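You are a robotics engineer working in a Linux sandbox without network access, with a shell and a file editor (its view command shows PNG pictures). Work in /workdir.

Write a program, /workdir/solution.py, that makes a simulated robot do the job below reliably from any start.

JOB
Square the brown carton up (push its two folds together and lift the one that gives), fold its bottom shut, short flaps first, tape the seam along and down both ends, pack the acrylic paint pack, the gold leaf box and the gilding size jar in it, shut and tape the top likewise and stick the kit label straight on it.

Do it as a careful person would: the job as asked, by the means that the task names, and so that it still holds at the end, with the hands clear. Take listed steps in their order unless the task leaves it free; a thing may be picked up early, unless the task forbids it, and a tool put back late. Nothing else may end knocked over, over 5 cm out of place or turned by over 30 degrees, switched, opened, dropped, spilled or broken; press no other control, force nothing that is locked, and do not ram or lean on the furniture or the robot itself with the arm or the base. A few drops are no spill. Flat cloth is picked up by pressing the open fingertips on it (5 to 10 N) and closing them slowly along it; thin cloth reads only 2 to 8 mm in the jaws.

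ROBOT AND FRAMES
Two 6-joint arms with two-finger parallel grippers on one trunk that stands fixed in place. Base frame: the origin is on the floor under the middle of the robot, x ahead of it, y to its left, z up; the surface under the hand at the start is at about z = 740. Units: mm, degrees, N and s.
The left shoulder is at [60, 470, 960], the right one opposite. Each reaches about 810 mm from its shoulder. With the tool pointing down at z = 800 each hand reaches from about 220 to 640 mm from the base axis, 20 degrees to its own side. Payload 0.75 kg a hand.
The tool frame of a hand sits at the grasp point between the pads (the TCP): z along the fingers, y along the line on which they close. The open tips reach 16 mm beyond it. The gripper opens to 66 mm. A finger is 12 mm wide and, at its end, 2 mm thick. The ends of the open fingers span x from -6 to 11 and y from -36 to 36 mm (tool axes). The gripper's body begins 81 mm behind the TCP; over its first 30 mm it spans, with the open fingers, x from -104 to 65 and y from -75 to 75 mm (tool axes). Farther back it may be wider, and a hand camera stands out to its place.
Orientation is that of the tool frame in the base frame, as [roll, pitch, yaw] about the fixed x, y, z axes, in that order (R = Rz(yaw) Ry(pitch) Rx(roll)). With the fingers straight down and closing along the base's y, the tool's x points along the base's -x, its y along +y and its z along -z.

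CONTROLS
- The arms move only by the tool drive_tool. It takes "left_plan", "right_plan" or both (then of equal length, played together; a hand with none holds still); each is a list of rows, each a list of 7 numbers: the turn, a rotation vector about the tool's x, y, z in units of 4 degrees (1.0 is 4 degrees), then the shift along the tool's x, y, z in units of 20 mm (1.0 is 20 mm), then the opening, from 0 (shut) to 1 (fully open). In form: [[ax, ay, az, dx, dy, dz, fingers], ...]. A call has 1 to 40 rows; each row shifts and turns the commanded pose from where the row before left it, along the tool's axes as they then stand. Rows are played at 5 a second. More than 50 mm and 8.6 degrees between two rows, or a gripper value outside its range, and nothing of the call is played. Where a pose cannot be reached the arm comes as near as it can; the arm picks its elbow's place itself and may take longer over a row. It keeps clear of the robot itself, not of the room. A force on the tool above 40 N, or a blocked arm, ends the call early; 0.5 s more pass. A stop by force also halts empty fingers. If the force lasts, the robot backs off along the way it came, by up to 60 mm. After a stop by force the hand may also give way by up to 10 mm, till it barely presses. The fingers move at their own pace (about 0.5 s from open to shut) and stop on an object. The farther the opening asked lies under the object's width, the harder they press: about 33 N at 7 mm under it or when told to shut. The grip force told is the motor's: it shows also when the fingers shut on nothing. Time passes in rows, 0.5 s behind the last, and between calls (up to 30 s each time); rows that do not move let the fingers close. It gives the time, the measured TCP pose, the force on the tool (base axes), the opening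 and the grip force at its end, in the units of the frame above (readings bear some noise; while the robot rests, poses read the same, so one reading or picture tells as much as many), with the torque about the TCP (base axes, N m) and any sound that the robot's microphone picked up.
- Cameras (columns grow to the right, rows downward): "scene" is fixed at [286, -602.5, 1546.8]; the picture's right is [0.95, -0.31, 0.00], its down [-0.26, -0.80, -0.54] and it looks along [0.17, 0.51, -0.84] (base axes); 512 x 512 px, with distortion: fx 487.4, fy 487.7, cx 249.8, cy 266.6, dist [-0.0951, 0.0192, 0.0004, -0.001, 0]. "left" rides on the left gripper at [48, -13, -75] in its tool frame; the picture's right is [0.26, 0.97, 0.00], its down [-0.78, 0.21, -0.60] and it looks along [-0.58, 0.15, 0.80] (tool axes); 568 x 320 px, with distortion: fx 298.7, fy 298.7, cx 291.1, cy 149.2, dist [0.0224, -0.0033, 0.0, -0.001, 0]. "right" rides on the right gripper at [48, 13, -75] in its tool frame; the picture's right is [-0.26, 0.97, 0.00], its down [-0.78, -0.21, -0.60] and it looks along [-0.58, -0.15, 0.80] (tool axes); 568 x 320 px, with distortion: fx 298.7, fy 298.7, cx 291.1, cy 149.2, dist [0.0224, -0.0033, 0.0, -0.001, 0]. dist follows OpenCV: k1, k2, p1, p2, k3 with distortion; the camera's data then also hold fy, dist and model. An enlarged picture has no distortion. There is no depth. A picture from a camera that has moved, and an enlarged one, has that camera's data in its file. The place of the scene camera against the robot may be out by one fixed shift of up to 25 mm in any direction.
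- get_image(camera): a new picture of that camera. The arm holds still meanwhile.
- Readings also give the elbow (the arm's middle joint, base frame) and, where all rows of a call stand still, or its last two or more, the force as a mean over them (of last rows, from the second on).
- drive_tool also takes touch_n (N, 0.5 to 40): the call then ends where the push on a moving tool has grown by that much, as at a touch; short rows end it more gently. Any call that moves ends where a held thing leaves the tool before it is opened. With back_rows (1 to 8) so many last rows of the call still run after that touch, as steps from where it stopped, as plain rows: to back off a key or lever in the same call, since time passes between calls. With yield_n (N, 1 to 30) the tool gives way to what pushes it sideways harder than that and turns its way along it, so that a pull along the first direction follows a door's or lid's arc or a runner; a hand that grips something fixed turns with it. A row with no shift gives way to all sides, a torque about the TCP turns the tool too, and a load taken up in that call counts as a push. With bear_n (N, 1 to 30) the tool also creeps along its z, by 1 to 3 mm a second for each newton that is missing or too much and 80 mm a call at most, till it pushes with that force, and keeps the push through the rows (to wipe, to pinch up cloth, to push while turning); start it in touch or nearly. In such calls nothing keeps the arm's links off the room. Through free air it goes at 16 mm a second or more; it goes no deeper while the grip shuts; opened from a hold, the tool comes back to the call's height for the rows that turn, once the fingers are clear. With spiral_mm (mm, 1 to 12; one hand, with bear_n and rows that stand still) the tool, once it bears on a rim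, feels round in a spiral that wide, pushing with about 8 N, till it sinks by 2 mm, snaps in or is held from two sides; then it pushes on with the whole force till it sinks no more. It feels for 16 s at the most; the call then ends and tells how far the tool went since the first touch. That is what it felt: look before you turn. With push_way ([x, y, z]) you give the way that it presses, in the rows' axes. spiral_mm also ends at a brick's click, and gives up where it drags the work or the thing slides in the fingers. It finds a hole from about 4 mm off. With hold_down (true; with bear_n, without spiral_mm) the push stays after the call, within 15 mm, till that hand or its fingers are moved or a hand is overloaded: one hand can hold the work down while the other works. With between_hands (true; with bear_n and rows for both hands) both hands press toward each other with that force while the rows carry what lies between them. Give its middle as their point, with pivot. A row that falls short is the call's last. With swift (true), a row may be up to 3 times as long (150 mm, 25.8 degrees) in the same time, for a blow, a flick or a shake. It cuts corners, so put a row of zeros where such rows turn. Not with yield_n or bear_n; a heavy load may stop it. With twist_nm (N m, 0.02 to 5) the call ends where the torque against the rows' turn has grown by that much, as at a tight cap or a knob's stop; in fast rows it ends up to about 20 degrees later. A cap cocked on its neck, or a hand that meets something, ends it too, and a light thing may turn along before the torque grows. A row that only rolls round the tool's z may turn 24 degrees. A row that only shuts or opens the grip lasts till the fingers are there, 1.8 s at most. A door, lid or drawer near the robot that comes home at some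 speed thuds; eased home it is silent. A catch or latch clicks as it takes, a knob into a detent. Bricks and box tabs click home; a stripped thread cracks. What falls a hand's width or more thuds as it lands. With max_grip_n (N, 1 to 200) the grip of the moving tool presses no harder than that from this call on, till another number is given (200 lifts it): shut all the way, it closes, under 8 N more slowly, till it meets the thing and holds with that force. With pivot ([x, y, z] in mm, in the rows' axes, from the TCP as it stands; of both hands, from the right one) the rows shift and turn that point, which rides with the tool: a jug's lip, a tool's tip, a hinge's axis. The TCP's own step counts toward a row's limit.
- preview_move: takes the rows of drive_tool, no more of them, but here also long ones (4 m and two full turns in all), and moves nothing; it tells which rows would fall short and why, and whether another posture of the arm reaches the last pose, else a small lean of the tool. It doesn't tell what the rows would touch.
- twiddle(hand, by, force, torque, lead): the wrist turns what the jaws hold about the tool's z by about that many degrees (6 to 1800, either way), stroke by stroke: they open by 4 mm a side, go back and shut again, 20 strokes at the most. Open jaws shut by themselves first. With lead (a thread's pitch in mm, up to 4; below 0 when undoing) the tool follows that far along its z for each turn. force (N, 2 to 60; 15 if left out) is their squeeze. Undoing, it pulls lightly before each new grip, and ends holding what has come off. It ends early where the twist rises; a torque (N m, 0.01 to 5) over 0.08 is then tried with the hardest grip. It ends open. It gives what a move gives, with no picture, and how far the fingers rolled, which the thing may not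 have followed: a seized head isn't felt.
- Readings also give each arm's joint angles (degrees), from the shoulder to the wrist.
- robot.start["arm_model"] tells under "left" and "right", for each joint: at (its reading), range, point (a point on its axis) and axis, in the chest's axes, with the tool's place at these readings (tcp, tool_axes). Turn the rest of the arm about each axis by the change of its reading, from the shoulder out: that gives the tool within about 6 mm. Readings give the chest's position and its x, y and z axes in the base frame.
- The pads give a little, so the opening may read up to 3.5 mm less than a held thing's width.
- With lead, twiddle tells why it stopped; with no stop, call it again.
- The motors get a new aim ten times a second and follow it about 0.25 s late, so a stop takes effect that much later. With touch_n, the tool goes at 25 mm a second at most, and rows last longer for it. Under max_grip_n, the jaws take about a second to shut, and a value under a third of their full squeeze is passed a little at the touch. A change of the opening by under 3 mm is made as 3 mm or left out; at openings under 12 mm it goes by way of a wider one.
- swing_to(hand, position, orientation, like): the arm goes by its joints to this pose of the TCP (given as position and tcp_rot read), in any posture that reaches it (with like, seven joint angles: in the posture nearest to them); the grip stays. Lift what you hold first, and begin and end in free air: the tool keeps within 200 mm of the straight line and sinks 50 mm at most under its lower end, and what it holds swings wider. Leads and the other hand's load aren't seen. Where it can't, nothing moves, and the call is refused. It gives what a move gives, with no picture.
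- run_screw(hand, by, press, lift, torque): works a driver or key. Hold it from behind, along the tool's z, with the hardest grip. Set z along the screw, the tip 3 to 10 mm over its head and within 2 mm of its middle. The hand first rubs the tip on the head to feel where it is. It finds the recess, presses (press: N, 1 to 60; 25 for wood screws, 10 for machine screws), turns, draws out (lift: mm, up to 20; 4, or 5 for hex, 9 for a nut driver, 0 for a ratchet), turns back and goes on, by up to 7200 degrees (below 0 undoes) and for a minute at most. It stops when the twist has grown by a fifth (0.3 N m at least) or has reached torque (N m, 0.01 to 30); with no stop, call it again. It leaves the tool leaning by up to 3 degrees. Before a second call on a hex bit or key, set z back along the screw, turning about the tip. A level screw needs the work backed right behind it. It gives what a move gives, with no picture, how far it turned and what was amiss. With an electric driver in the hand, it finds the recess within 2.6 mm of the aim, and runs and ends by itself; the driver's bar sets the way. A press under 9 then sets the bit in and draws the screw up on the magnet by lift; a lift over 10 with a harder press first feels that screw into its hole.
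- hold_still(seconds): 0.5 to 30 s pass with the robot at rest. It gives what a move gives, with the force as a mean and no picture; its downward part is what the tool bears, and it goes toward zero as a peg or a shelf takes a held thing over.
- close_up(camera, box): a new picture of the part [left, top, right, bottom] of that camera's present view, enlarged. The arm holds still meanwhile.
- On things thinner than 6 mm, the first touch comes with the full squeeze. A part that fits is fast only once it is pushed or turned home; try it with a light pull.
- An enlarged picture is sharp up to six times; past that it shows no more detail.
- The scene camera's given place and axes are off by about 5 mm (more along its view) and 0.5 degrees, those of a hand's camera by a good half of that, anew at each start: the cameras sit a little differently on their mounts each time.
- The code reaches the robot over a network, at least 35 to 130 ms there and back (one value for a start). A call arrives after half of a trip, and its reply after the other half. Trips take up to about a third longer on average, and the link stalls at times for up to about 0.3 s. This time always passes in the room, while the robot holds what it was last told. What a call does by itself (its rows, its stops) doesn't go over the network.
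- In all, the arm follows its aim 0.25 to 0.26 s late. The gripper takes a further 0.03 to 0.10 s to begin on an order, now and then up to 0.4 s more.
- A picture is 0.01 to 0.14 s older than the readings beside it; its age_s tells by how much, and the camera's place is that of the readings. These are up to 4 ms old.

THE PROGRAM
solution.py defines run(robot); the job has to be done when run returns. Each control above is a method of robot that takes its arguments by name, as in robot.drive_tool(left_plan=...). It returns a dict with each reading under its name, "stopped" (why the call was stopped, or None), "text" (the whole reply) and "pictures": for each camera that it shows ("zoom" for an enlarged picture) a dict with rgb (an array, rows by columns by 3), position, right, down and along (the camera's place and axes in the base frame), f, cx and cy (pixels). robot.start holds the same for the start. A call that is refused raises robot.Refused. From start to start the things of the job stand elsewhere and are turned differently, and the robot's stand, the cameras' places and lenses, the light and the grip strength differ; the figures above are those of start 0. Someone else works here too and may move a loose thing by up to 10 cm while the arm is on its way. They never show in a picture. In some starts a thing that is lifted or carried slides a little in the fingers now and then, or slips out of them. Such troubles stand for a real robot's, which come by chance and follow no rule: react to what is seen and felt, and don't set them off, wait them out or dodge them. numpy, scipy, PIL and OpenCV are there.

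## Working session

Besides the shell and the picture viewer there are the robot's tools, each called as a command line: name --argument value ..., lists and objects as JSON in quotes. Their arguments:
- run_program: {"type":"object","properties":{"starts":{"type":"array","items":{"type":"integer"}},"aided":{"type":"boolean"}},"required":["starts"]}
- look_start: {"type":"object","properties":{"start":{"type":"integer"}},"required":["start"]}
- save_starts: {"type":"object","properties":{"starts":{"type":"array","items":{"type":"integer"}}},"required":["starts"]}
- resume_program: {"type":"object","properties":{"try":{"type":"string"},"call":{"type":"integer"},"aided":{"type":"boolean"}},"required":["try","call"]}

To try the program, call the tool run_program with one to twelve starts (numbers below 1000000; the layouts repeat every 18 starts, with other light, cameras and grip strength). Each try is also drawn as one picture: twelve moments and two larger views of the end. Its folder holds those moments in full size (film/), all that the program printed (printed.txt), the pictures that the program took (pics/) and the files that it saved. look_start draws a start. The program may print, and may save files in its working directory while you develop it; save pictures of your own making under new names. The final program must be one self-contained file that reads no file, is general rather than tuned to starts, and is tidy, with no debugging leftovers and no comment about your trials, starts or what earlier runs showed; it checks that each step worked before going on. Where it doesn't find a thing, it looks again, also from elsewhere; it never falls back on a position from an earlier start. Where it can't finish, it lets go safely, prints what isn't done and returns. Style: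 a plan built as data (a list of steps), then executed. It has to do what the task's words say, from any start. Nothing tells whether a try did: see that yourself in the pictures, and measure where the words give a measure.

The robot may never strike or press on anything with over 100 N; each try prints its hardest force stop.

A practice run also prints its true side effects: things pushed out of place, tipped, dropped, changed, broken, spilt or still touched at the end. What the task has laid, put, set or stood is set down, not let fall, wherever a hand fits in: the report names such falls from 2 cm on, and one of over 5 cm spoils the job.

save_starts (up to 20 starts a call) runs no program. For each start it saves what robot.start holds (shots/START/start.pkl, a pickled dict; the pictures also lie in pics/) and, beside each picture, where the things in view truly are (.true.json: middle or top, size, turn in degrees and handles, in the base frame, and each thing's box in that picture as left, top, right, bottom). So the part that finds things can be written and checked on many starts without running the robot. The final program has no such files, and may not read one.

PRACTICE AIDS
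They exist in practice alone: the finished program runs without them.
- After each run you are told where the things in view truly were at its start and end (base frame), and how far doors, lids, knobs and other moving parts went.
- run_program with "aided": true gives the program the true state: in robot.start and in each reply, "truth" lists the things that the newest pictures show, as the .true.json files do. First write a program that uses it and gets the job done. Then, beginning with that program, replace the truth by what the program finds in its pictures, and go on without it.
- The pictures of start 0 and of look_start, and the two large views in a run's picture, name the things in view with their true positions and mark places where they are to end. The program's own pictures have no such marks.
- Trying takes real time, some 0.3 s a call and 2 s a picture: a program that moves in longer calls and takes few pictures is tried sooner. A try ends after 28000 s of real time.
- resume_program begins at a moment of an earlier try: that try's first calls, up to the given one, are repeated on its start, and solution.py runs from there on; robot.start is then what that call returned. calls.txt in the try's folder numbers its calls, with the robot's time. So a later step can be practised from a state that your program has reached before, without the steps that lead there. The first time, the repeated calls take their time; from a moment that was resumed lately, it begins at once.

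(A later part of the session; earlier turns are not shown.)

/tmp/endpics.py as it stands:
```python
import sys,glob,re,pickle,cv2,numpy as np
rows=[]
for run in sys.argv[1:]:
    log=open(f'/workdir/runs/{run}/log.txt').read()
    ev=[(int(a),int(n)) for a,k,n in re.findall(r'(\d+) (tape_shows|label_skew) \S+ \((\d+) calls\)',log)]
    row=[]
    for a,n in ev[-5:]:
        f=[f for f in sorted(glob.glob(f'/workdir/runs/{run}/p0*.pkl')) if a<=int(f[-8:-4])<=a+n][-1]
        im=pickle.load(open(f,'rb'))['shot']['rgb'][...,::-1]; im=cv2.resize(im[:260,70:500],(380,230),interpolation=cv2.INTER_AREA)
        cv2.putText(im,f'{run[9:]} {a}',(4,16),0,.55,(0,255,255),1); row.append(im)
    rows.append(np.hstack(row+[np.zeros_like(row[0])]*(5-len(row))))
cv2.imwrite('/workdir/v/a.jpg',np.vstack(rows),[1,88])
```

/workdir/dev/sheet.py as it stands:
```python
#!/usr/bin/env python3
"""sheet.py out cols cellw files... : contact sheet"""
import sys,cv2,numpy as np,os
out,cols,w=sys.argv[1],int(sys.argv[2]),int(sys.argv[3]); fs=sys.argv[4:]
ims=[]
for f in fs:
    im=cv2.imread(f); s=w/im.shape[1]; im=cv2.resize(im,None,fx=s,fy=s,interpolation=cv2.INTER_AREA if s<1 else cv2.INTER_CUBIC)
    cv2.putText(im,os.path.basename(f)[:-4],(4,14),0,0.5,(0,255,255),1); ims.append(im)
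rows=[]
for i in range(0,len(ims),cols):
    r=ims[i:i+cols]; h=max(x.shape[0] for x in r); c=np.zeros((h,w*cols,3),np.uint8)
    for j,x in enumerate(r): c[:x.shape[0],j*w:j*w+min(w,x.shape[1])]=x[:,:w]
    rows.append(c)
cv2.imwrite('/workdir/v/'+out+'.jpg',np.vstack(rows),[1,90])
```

View /workdir/v/b.jpg

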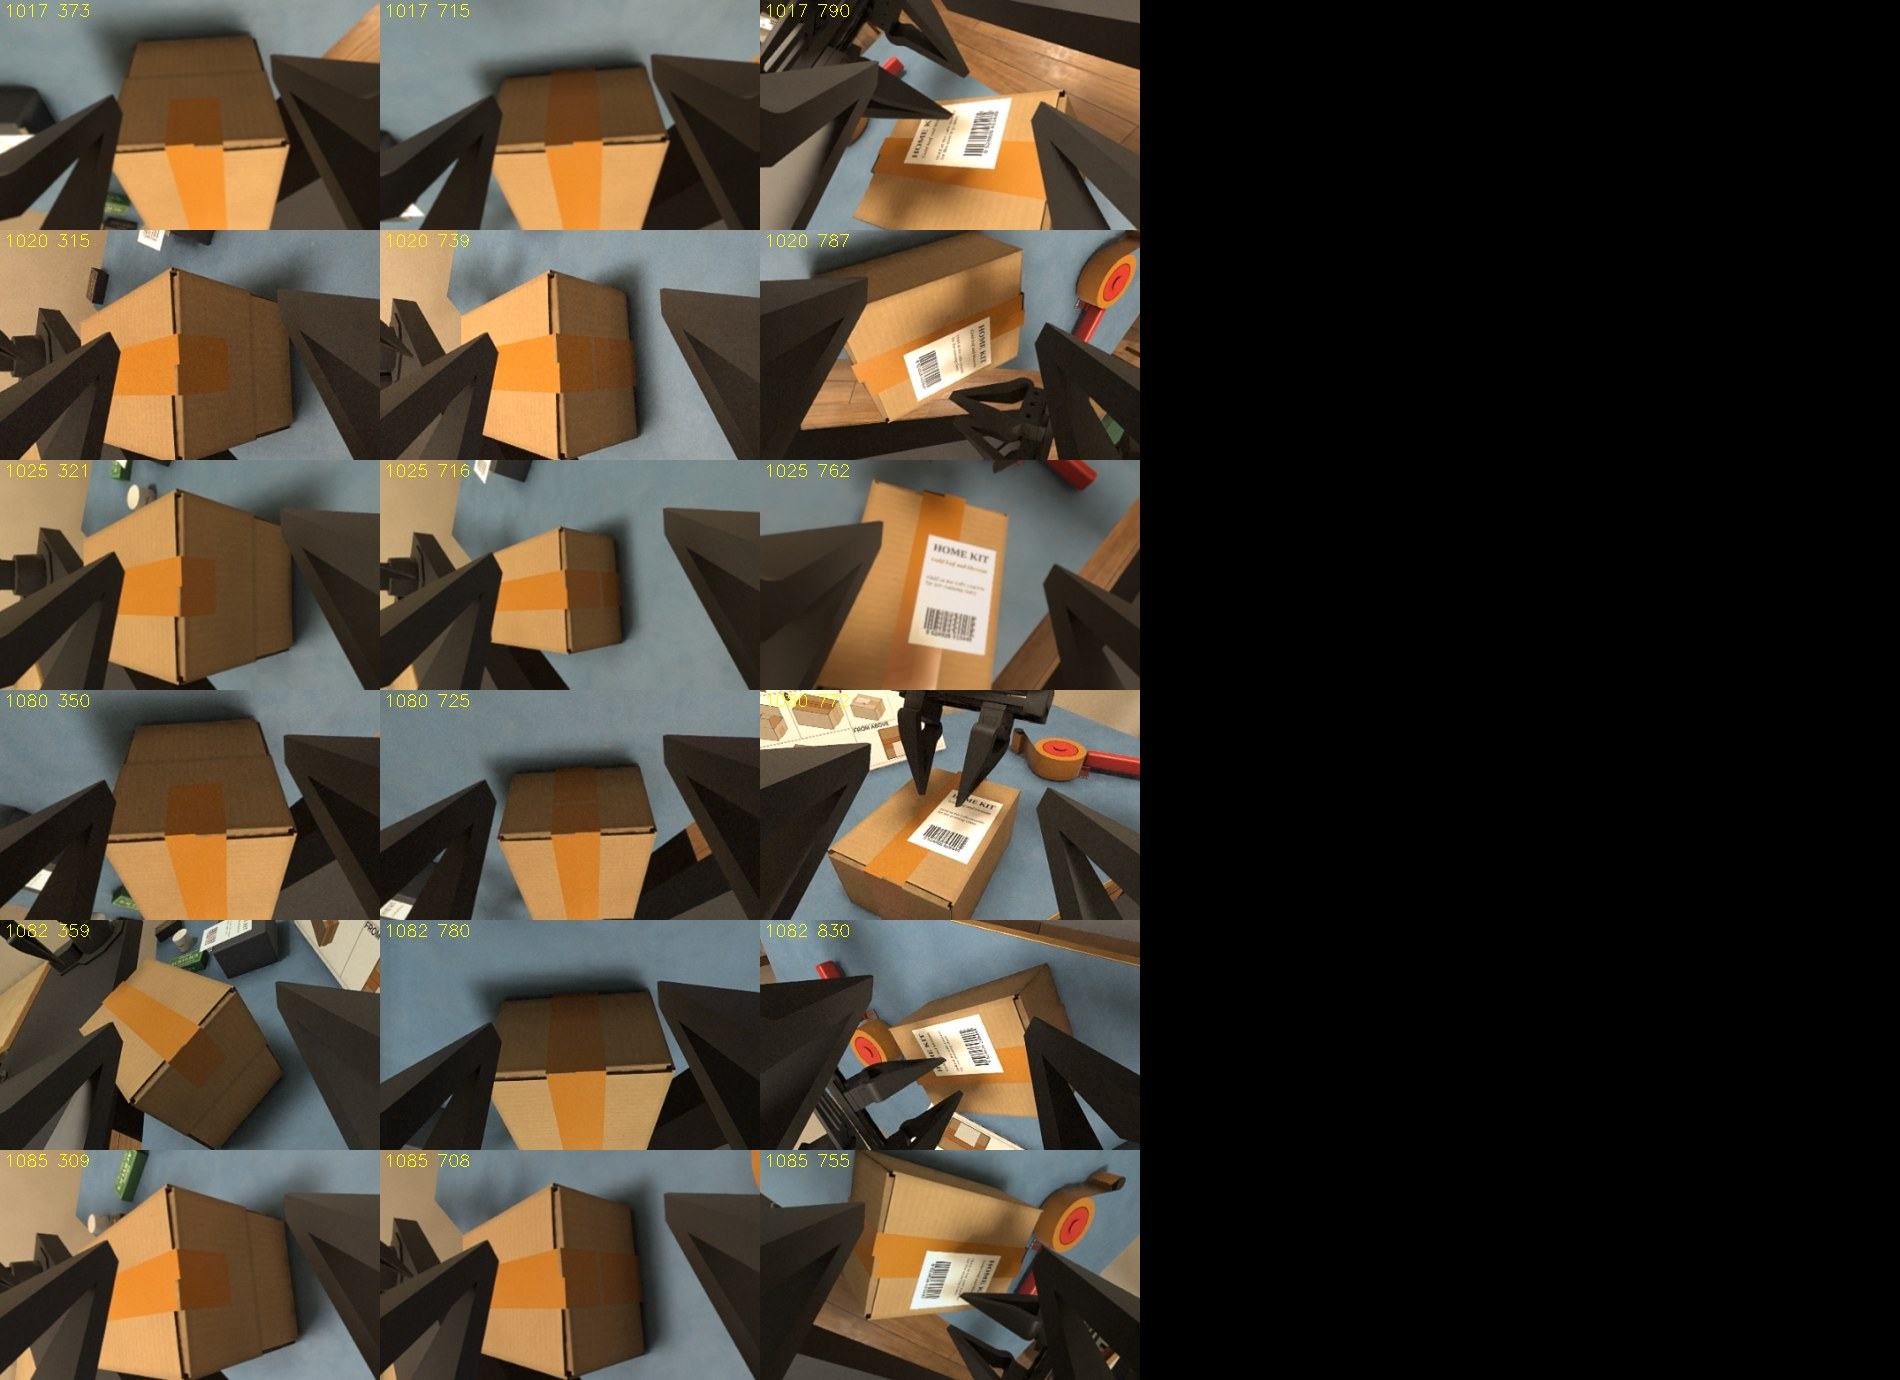

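View /workdir/v/a.jpg

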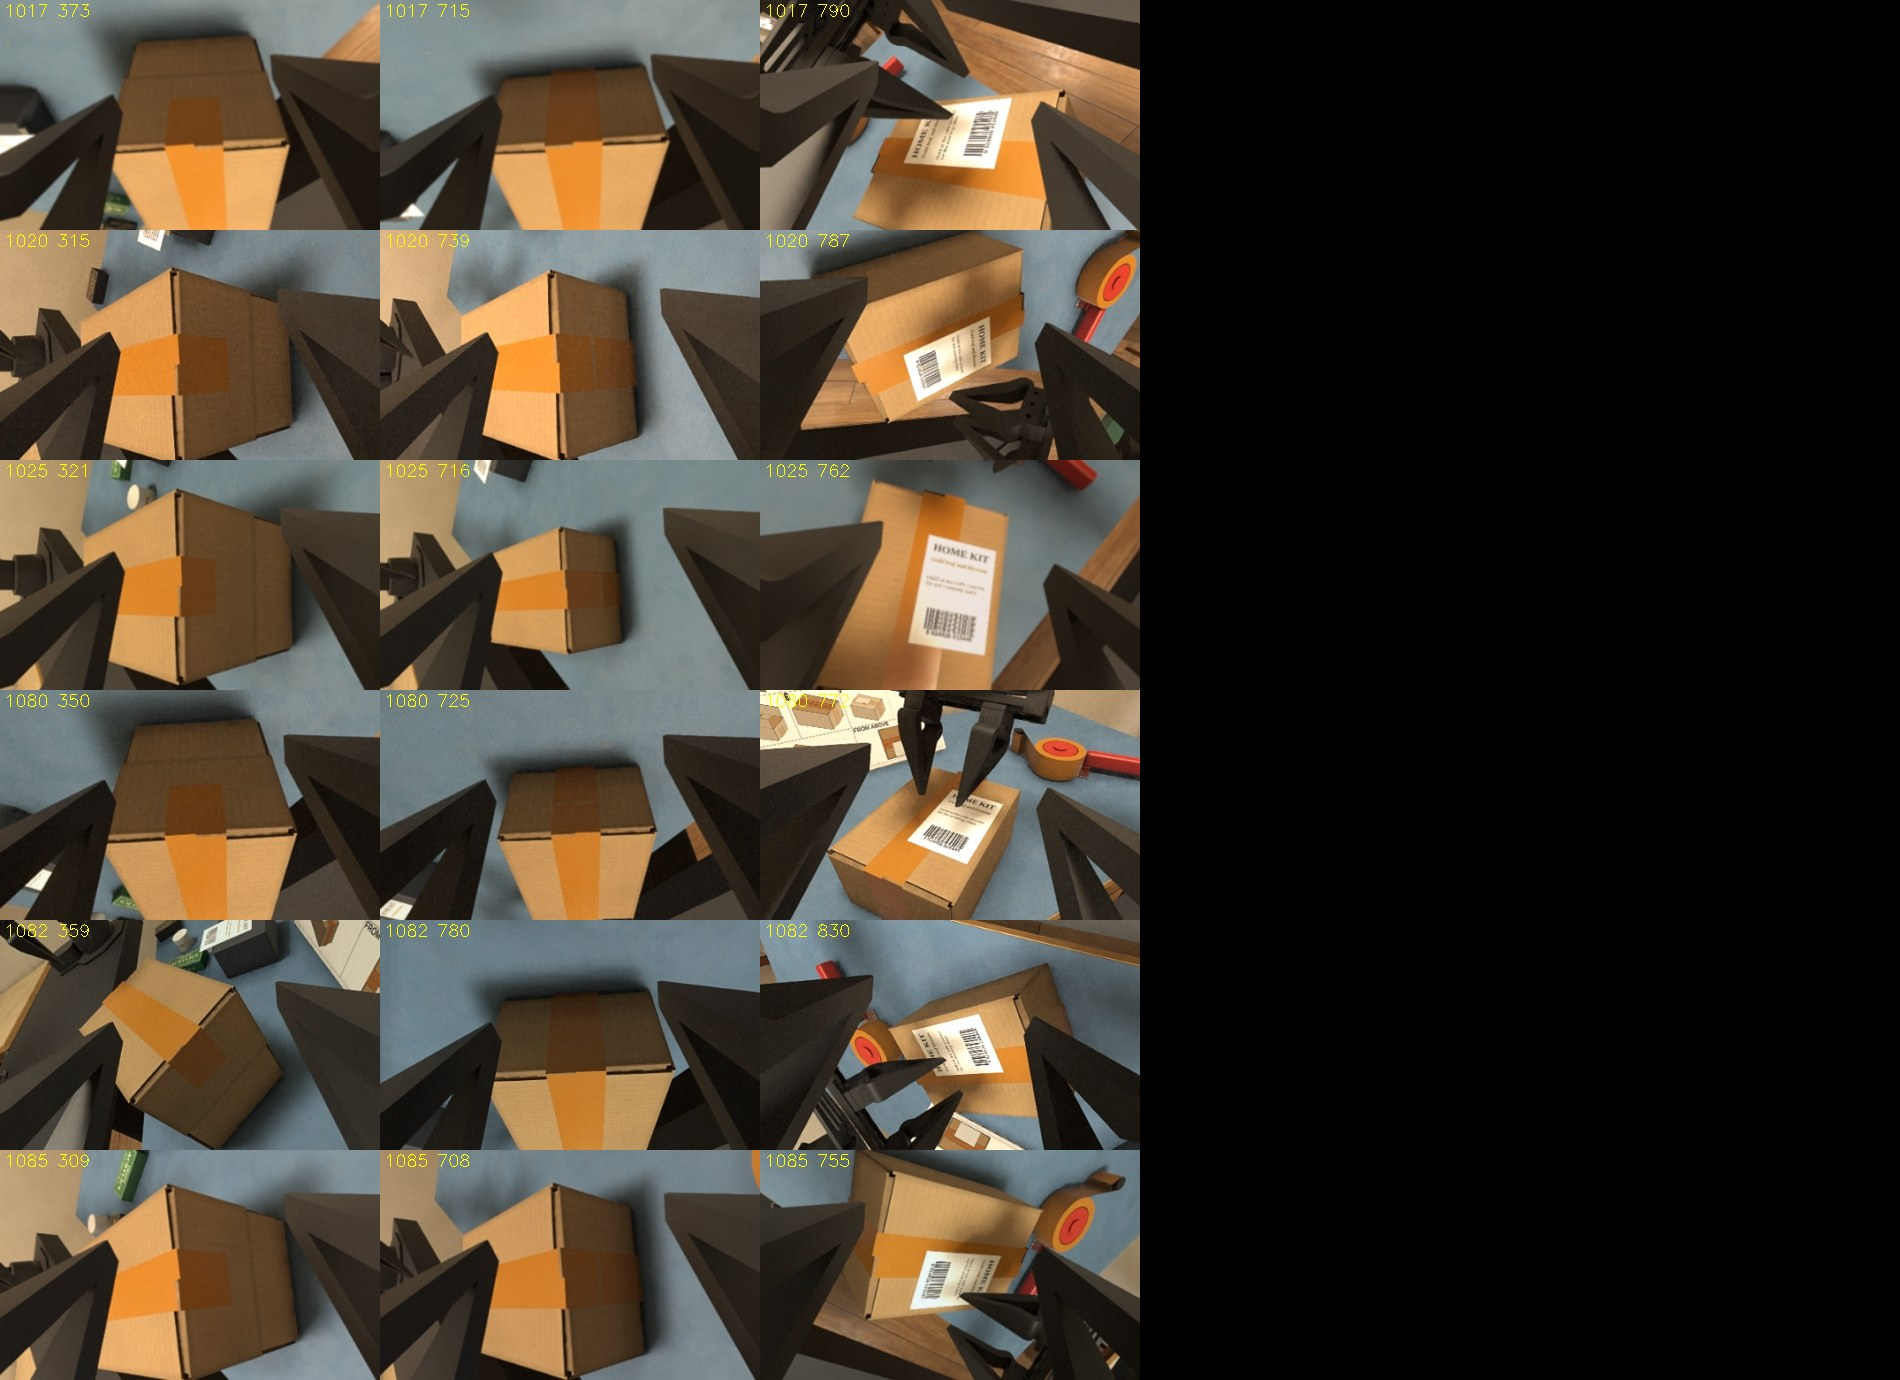

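```bash
cd /workdir; cat /tmp/d1.txt /tmp/d2.txt | grep -v "^[0-5] \|^9 \|^1[0-3] " | cut -c1-420; ls v | head -80; ls pics | head; ls runs | head -12; ls runs/001* | head -20
```

```text
6 ok 26s sim 775s arms -15 (tape the top/finishr) [(390, -130, -90)] ['ARMS tape the bot/finishr -15', 'draw it ove/shut a: 5 lim 5', 'ARMS tape the top/finishr -15']
a.jpg
a.png
all0.png
all1.png
b.jpg
film.png
lay.png
z.png
002_start1
003_start0
004_start3
005_start3
006_start8
007_start13
007_start8
008_start8
009_start8
010_start13
011_start13
012_start13ls: cannot access 'runs/001*': No such file or directory
```

```bash
cd /workdir; ls pics runs/002_start1 runs/002_start1/pics runs/003_start0/pics start0/pics | head -70; ps aux | grep dry.py | head -3
```

```text
pics:

runs/002_start1:
pics

runs/002_start1/pics:
000_left.json
000_left.png
000_right.json
000_right.png
000_scene.json
000_scene.png

runs/003_start0/pics:
000_left.json
000_left.png
000_right.json
000_right.png
000_scene.json
000_scene.png
003_scene.json
003_scene.png
004_right.json
004_right.png
005_zoom.json
005_zoom.png
006_zoom.json
006_zoom.png
007_zoom.json
007_zoom.png
008_zoom.json
008_zoom.png
009_zoom.json
009_zoom.png
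010_zoom.json
010_zoom.png
011_zoom.json
011_zoom.png
012_zoom.json
012_zoom.png
013_zoom.json
013_zoom.png

start0/pics:
000_left.json
000_left.png
000_right.json
000_right.png
000_scene.json
000_scene.png
agent    29229  0.0  0.0   7696  3164 ?        S    00:36   0:00 timeout 1500 python -u dry.py 0,1,2,3,4,5,6,7,8
agent    29230  0.0  0.0   7696  3212 ?        S    00:36   0:00 timeout 1500 python -u dry.py 9,10,11,12,13,14,15,16,17
```

```bash
cd /workdir; python dev/sheet.py a 3 560 runs/003_start0/pics/0{05,06,07,08,09,10,11,12,13}_zoom.png
```

```text
(no output)
```

View /workdir/v/a.jpg

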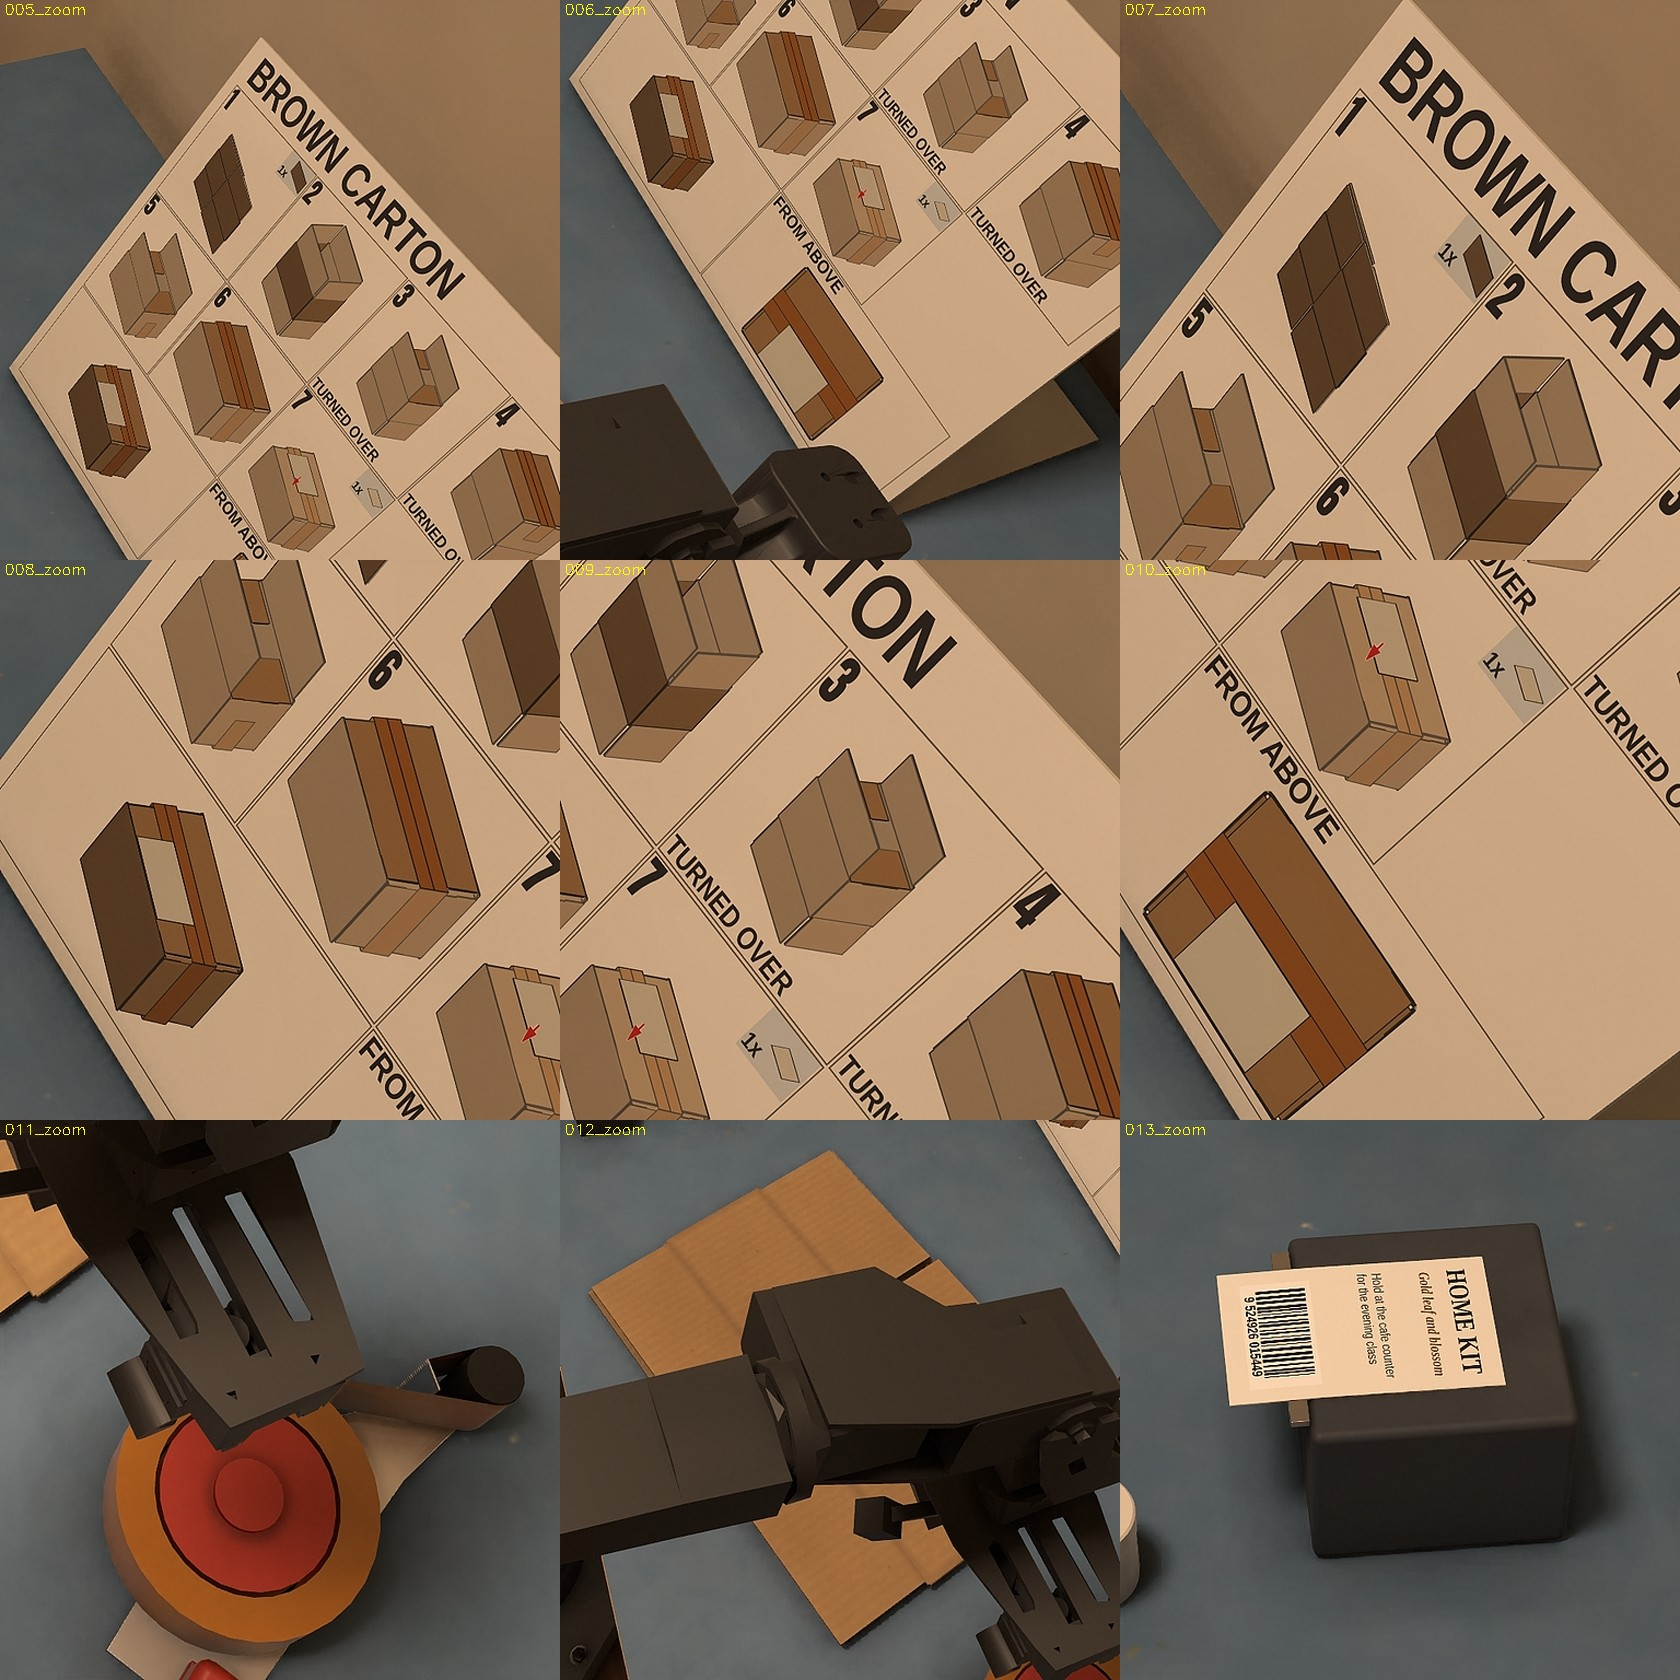

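```bash
cd /workdir; sed -i 's/    for a,n in ev\[-5:\]:/    for a,n in [e for e in ev if e[1]>0][-5:]:/; s/f=\[f for f in sorted(\(.*\)) if a<=int(f\[-8:-4\])<=a+n\]\[-1\]/f=[f for f in sorted(\1) if int(f[-8:-4])<=a+n][-1]/' /tmp/endpics.py; python /tmp/endpics.py 113_start1086 113_start1091 113_start1093 113_start1094 113_start1095 113_start1096; sleep 120; cat /tmp/d1.txt /tmp/d2.txt | grep -v "^[0-6] \|^9 \|^1[0-3] " | cut -c1-420
```

```text
7 ok 52s sim 803s arms -15 (tape the bottom/finishr) [(382, -40, -90)] ['lay the fla/square: 5 lim 5', 'ASIDE@lay the f', 'ARMS tape the bot/finishr -15', 'draw it ove/shut a: 5 lim 5', 'ARMS tape the top/finishr -15', 'LOADFLIP stick the label on']
8 ok 30s sim 833s arms -15 (tape the top/finishr) [(375, -120, -90)] ['lay the fla/square: 5 lim 5', 'ASIDE@lay the f', 'ARMS tape the bot/finishr -15', 'ASIDE@stand it ', 'draw it ove/shut a: 5 lim 5', 'ARMS tape the top/finishr -15']
14 ok 98s sim 819s arms -15 (tape the top/finishr) [(382, -130, -90)] ['lay the fla/square: 5 l:table@move lim 5', 'ASIDE@lay the f', 'ASIDE@lay the f', 'lay the fla/set th: 4 l:q2=63@in', 'ARMS tape the bot/finishr -15', 'draw it ove/shut a: 5 lim 5', 'ARMS tape the top/finishr -15']
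15 ok 103s sim 853s arms -15 (tape the top/finishr) [(392, -180, -90)] ['lay the fla/square: 5 lim 5', 'ASIDE@lay the f', 'ASIDE@lay the f', 'ARMS tape the bot/finishr -15', 'ASIDE@stand it ', 'draw it ove/shut a: 5 lim 5', 'ARMS tape the top/finishr -15']
```

View /workdir/v/a.jpg

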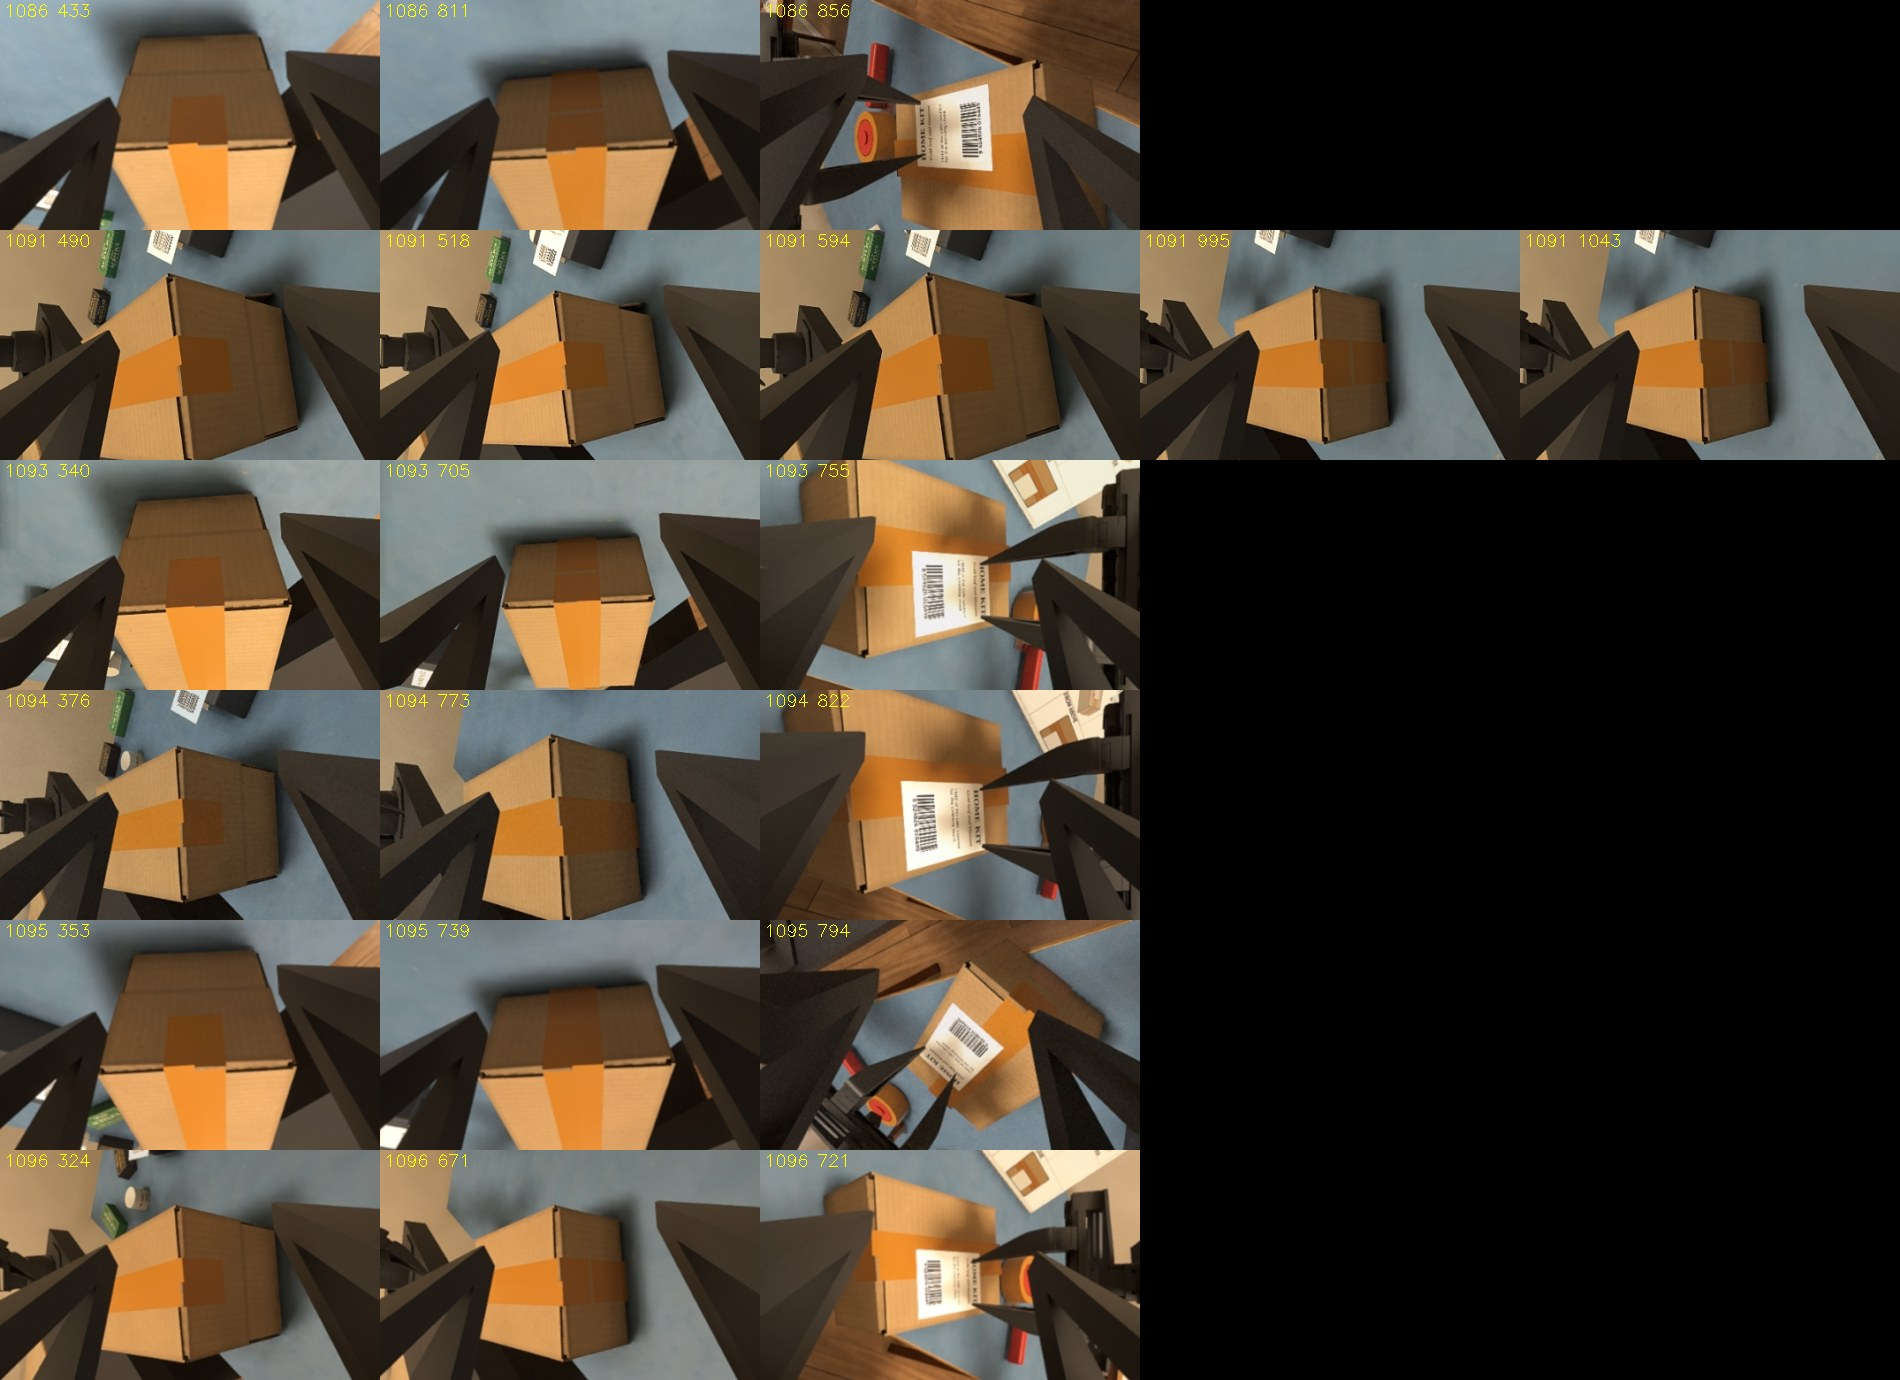

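```bash
cd /workdir; sed -n 1,40p src/s1_geom.py; cat src/s4_2eyes.py
```

```text
"""Erect the brown carton, pack the kit, tape the carton shut and label it.

Lengths are in mm, angles in degrees, forces in N. Poses are 4x4 matrices in the base frame.
A hand's frame has the tool's axes and sits between the fingertips. PLAN, at the end of the
file, lists the steps; run() works through it.
"""
import itertools
import math
from contextlib import suppress
from copy import copy
from dataclasses import dataclass, field, replace
from functools import cache, partial
from typing import Callable, NamedTuple

import cv2
import numpy as np
from scipy.sparse.csgraph import dijkstra
from scipy.spatial.transform import Rotation


class Trouble(Exception):
    """Something did not go as planned."""


class Refusal(Trouble):
    """The robot has refused a call."""


class NoWay(Trouble):
    """An arm cannot get to where it is wanted."""


def require(condition, complaint):
    if not condition:
        raise Trouble(complaint)


# ---------------------------------------------------------------------------- geometry

X, Y, Z = np.eye(3)
# ---------------------------------------------------------------------------- looking

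TABLE_LOW, TABLE_HIGH = vec(220, -720), vec(900, 480)       # where things may lie
LOOKOUTS = (((400, 80), (420, 280), (460, -470), (600, -200)),
            ((540, 180), (320, 200), (350, -600), (400, -250)),
            ((420, -60), (540, 380), (560, -580), (620, -20)))
LOOKS = np.array([aim(toward, dip, roll) for toward in range(0, 360, 30)
                  for dip in (42, 56, 70, 84) for roll in range(0, 360, 45)])
RESTS = [vec(inward, lean, elbow, 0, 75, 0) for inward in (10, -25, -60, -85)
         for lean, elbow in ((-35, 125), (-15, 95), (-50, 150))]
JOINT_ERROR, HAND_CAMERA_ERROR, SCENE_CAMERA_ERROR = (
    vec(1, 1, 1, 2.5, 2.5, 2.5), vec(2, 2, 3, .3, .3, .3), vec(14, 14, 14, .5, .5, .5))
SLIGHT = 400.0      # area by which a shape may disagree with the pictures
SLIPPAGE = vec(8, 2, 8, 4, 10, 4)       # how far a thing may shift and turn about the pads' middle


def extent(thing):
    """The middle of the thing, and how far it reaches from there."""
    corners = np.vstack([box.dots(1e3) for box in thing.boxes()])
    middle = (corners.min(0) + corners.max(0)) / 2
    return middle, np.linalg.norm(corners - middle, axis=1).max()


def offset_between(first, second):
    """How far apart two estimates of a thing are, at the most."""
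    corners = np.vstack([box.dots(1e3) for box in first.boxes()])
    return np.linalg.norm(place(second.pose @ invert(first.pose), corners) - corners, axis=1).max()


class Sighting(NamedTuple):
    thing: object
    fit: Fit

    def tell(self, thing):
        """If the sighting is sure, let the thing be as it was seen."""
        if self.fit.sure:
            vars(thing).update(vars(self.thing))
        return self.fit.sure


def best_sighting(sightings):
    return max(sightings, key=lambda sighting: sighting.fit.score, default=None)


class Eyes:
    """Finds the things with the cameras, moving the arms to see or to let see."""

    def __init__(self, rig, scene):
        self.rig, self.scene = rig, scene
        shots = rig.robot.start["pictures"]
        self.fixed = Camera("scene", None, shots["scene"])
        self.hands = {arm: Camera(arm.name, arm, shots[arm.name]) for arm in rig.arms}
        self.wide = Picture(self.fixed, shots["scene"], self.body())

    def body(self):
        return np.vstack([arm.body(Load()) for arm in self.rig.arms])

    def snap(self, camera):
        shot = self.rig.call("get_image", camera=camera.name)["pictures"][camera.name]
        return Picture(camera, shot, self.body())

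    def zoom(self, point, radius):
        """The fixed camera's picture of what lies round the point."""
        local = place(invert(self.wide.pose), point)
        limit = len(self.wide.shown)
        half = np.clip(self.wide.lens[0, 0] * radius / local[2], limit / 10, limit / 2)
        spot = self.wide.pixels(local).clip(half, limit - half)
        reply = self.rig.call("close_up", camera="scene", box=np.r_[spot - half, spot + half].round().tolist())
        return Picture(self.fixed, reply["pictures"]["zoom"], self.body())

    def glance(self, point, radius):
        """Pictures from those cameras that see the point as the arms stand."""
        def sees(arm):
            local = place(invert(arm.pose @ self.hands[arm].mount), point)
            return local[2] < 550 and np.hypot(*local[:2]) < .7 * local[2] + radius

        return [self.zoom(point, radius + 100)] + [
            self.snap(camera) for arm, camera in self.hands.items() if sees(arm)]

    def viewpoints(self, arm, point, distances):
        """Joint angles, clear of everything, with which the hand's camera looks at the point."""
        poses = np.vstack([shift(*point) @ LOOKS @ back(distance) for distance in distances])
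        joints = arm.solve(poses @ invert(self.hands[arm].mount))[0]
        joints = joints[((joints > JOINT_LOW + 10) & (joints < JOINT_HIGH - 10)).all(1)
                        & (joints[:, 2] > 30) & (np.abs(joints[:, 3]) < 100) & (joints[:, 4] > 20)]
        return self.clear(arm, joints)

    def clear(self, arm, joints):
        balls = arm.balls(joints, 1.0)
        return joints[(self.scene.room().gaps(balls, strict=True) > 35)
                      & (ball_gaps(balls, self.rig.other(arm).body()) > 50)]

    def take_place(self, arm, choices, point, radius):
        """Go to the nearest of the joint angles that leave the fixed camera its view."""
        eye = origin(self.wide.pose)
        rays = point + radius * np.vstack([NOWHERE, np.eye(3), -np.eye(3)[:2]]) - eye
        balls = arm.balls(choices, 1.0)
        aside = np.linalg.norm(np.cross(balls[..., None, :3] - eye, unit(rays)), axis=-1)
        blocked = (aside < balls[..., 3:] + 10).any(1).mean(1)
        costs = sweep(choices - arm.joints) + 1200 * blocked
        for joints in choices[np.argsort(costs)[:4]]:
            with suppress(NoWay):
                return self.rig.travel(arm, joints, self.scene.room(), 1.0)
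        raise NoWay(f"the {arm.name} arm cannot get to a place to look from")

    def rest(self, arm, point, radius=150):
        self.take_place(arm, self.clear(arm, np.array(RESTS)), point, radius)

    def face(self, arm, point, radius):
        """A picture of what lies round the point from that hand; none if it cannot get there."""
        choices = self.viewpoints(arm, point, np.maximum(vec(1.7, 2.2, 2.7) * radius, 250))
        if not len(choices):
            self.rest(arm, point, radius)
            return []
        self.take_place(arm, choices, point, radius)
        return [self.snap(self.hands[arm])]

    def inspect(self, arm, point, outward):
        """Close pictures of the point from several places, all as nearly `outward` of it as can be."""
        choices = self.viewpoints(arm, point, (220, 270, 330))
        eyes = origin(arm.hand(choices) @ self.hands[arm].mount)
        ranked = choices[np.argsort(-unit(eyes - point) @ outward)]
        for group in np.array_split(ranked[:30], 3):
            with suppress(NoWay):
                self.take_place(arm, group, point, 0)
                yield self.snap(self.hands[arm])

    def watchers(self, y):
        """The free arms that can look at that part of the table."""
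        return [arm for arm in self.rig.arms if arm.is_free and arm.side * y > -300]

    def views(self, point, radius):
        pictures = [picture for arm in self.watchers(point[1]) for picture in self.face(arm, point, radius)]
        return pictures + [self.zoom(point, radius + 100)]

    def surroundings(self, thing):
        return [self.scene.table] + ROBOT_BOXES + self.scene.boxes(thing)

    def refine(self, thing, pictures):
        """The nearest match. The fixed camera may be out by the thing's slack, so that the hands' decide."""
        def sketch(values):
            self.fixed.error = error + np.r_[values[-2:], np.zeros(4)]
            return thing.varied(values[:-2]).boxes()

        error = self.fixed.error
        result = fit(pictures, sketch, np.r_[thing.spread, thing.slack, thing.slack], (16, 9, 5, 3),
                     self.surroundings(thing))
        self.fixed.error = error
        return Sighting(thing.varied(result.values[:-2]), result)

    def locate(self, thing, pictures, low=TABLE_LOW, high=TABLE_HIGH):
        """Matches for the thing between two corners on the table."""
        others = self.scene.boxes(thing)
        motions = search(pictures, thing.boxes(), self.surroundings(thing), low, high,
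                         thing.turns, thing.grain)
        sightings = [self.refine(thing.at(motion @ thing.pose), pictures) for motion in motions]
        return [sighting for sighting in sightings
                if gaps(as_balls(origin(sighting.thing.boxes()[0].pose)[None]), others) > 14]

    def near_by(self, thing, pictures):
        """The best match for the thing in the shape it is believed to have."""
        spot, best = origin(thing.boxes()[0].pose)[:2], self.refine(thing, pictures)
        if best.fit.share < .8:
            best = best_sighting([best] + self.locate(thing, pictures, spot - 150, spot + 150))
        return best if best.fit.share > .88 else self.refine(best.thing, pictures)

    def reshape(self, best, pictures):
        """Try other shapes for as long as they account for more of what the pictures show."""
        middle, radius = extent(best.thing)
        seen = Silhouette(pictures, middle, radius + 90, *self.surroundings(best.thing))

        def misfit(thing):
            return seen.misfit(thing.boxes())

        while best.thing.rivals() and misfit(best.thing) > SLIGHT:
            best = self.refine(best.thing, pictures)
            rival = max((self.refine(shape, pictures) for shape in sorted(best.thing.rivals(), key=misfit)[:10]),
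                        key=lambda sighting: sighting.fit.share - misfit(sighting.thing) / 5e3)
            if misfit(rival.thing) > .8 * misfit(best.thing) - SLIGHT / 2:
                break
            best = rival
        return best

    def sight(self, postures, pictures):
        """The best match for a thing in the first of the postures or, while that is poor, in the others."""
        sightings = []
        for guess in postures:
            sighting = self.near_by(guess, pictures)
            if not sightings or sighting.fit.share > SURE:
                sightings.append(self.reshape(sighting, pictures))
            if best_sighting(sightings).fit.share > PLAIN:
                break
        return best_sighting(sightings)

    def find(self, thing, all_round=False):
        """Bring what is believed about the thing up to date, by a glance if that will do."""
        sighting = self.sight([thing], self.glance(*extent(thing)))
        if all_round or not sighting.fit.plain:
            guess = sighting.thing if sighting.fit.sure else thing
            sighting = self.sight(guess.postures(), self.views(*extent(guess)))
        if not sighting.tell(thing):
            self.discover([thing])

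    def update(self, thing):
        """Correct what is believed about the thing by what shows as the arms stand."""
        self.near_by(thing, self.glance(*extent(thing))).tell(thing)

    def in_hand(self, thing, arm, grip):
        """The thing's pose as the cameras show it in the hand, which took it with the pose `grip`."""
        def held(values):
            return thing.at(arm.pose @ back(PADS) @ nudge(values) @ invert(grip @ back(PADS)))

        result = fit(self.glance(*extent(held(np.zeros(6)))), lambda values: held(values).boxes(),
                     SLIPPAGE, (25, 16, 9, 5, 3, 3), BACKDROP)
        return Sighting(held(result.values), result)

    def confirm(self, thing, tolerance, leniency):
        """Whether the thing is where it is believed to be, by what shows as the arms stand."""
        sighting = self.refine(thing, self.glance(*extent(thing)))
        near = offset_between(thing, sighting.thing) < tolerance + leniency + sighting.fit.doubt
        sighting.tell(thing)
        hidden = sighting.fit.shown < min(12, 4 + 3 * sighting.fit.matched + leniency)
        return hidden or (near and sighting.fit.share > SURE - .09 * leniency)

    def discover(self, things, pictures=()):
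        """Search the whole table for the things, from ever more places."""
        missing, pictures = list(things), list(pictures)
        for spots in LOOKOUTS:
            for x, y in spots:
                arm = self.rig.left if y > -100 else self.rig.right
                if arm.is_free:
                    pictures += self.face(arm, vec(x, y, TABLE), 160)
            pictures.append(self.snap(self.fixed))
            for thing in list(missing):
                best = best_sighting(sighting for posture in thing.postures()
                                     for sighting in self.locate(posture, pictures))
                if best and (self.sight([best.thing], pictures).tell(thing)
                             or self.sight([best.thing], self.views(*extent(best.thing))).tell(thing)):
                    missing = [other for other in missing if other is not thing]
            if not missing:
                return pictures
        raise Trouble("cannot find the " + " and the ".join(thing.name for thing in missing))

    def table_edges(self, pictures):
        """How near and how far to the left the table shows."""
        xs, ys = np.arange(150, 900, 5.0), np.arange(-900, 650, 5.0)
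        grid = np.stack(np.meshgrid(xs, ys, [TABLE], indexing="ij"), -1)[:, :, 0]
        shows = np.any([picture.shares("table", grid) > .6 for picture in pictures], 0)
        return xs[shows.sum(1) > 40].min(), ys[shows.sum(0) > 20].max()

    def calibration_views(self, arm, point, count=10):
        """Pictures of what lies at the point from postures that differ much."""
        self.rest(self.rig.other(arm), point)
        choices, chosen = self.viewpoints(arm, point, (300, 350, 400, 470)), [arm.joints]
        for _ in range(min(count, len(choices))):
            apart = np.linalg.norm((choices[:, None] - chosen) * vec(2, 2, 1.5, 1, 1, .6), axis=-1)
            chosen.append(choices[apart.min(1).argmax()])
        chosen, pictures = chosen[1:], []
        while chosen:
            joints = chosen.pop(np.argmin(sweep(np.array(chosen) - arm.joints)))
            with suppress(NoWay):
                self.rig.travel(arm, joints, self.scene.room(), 1.0)
                pictures.append(self.snap(self.hands[arm]))
        return pictures

    def calibrate(self, carton, pictures):
        """Find the errors of joints and cameras with which all pictures show one flat carton."""
        def sketch(values):
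            rows = values[12:].reshape(5, 6).copy()
            self.fixed.error = rows[0]
            for i, (arm, camera) in enumerate(self.hands.items()):
                arm.offsets, camera.error = rows[1 + i], rows[3 + i]
            return carton.varied(values[:12]).boxes()

        spread = np.r_[2 * carton.spread, SCENE_CAMERA_ERROR, JOINT_ERROR, JOINT_ERROR,
                       HAND_CAMERA_ERROR, HAND_CAMERA_ERROR]
        result = fit(pictures, sketch, spread, (55, 40, 25, 14, 8, 5, 3, 3), self.surroundings(carton))
        sketch(result.values)
        for arm in self.rig.arms:
            arm.start_afresh()
        return carton.varied(result.values[:12])

    def spot_flat_carton(self):
        """Roughly where the flat carton lies; the cameras need not agree yet."""
        guess = Carton.lying(shift(z=TABLE), FLAT)
        for x, y in ((430, -130), (450, -280), (450, 20)):
            pictures = self.views(vec(x, y, TABLE), 190)
            best = best_sighting(s for picture in pictures for s in self.locate(guess, [picture]))
            if best and best.fit.sure:
                return best.thing
        raise Trouble("cannot find the flat carton")

    def survey(self):
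        """Calibrate arms and cameras on the flat carton, then find everything else."""
        scene, arms = self.scene, self.rig.arms
        for arm in arms:
            self.rig.swing(arm, arm.joints)
        carton = self.spot_flat_carton()
        middle = origin(carton.pose)
        pictures = [picture for arm in arms for picture in self.calibration_views(arm, middle)]
        self.rest(self.rig.right, middle)
        pictures.append(self.zoom(middle, 230))
        carton = self.calibrate(carton, pictures)
        scene.near_edge, _ = self.table_edges(pictures)
        scene.carton = self.calibrate(carton, pictures)
        require(self.refine(scene.carton, pictures).fit.share > .8, "the pictures of the flat carton do not agree")
        paint, box, jar = scene.items
        things = [scene.feeder, scene.gun, scene.leaflet, paint, jar, box]
        scene.near_edge, scene.left_edge = self.table_edges(pictures + self.discover(things, pictures[::3]))
        scene.unseen = []
```

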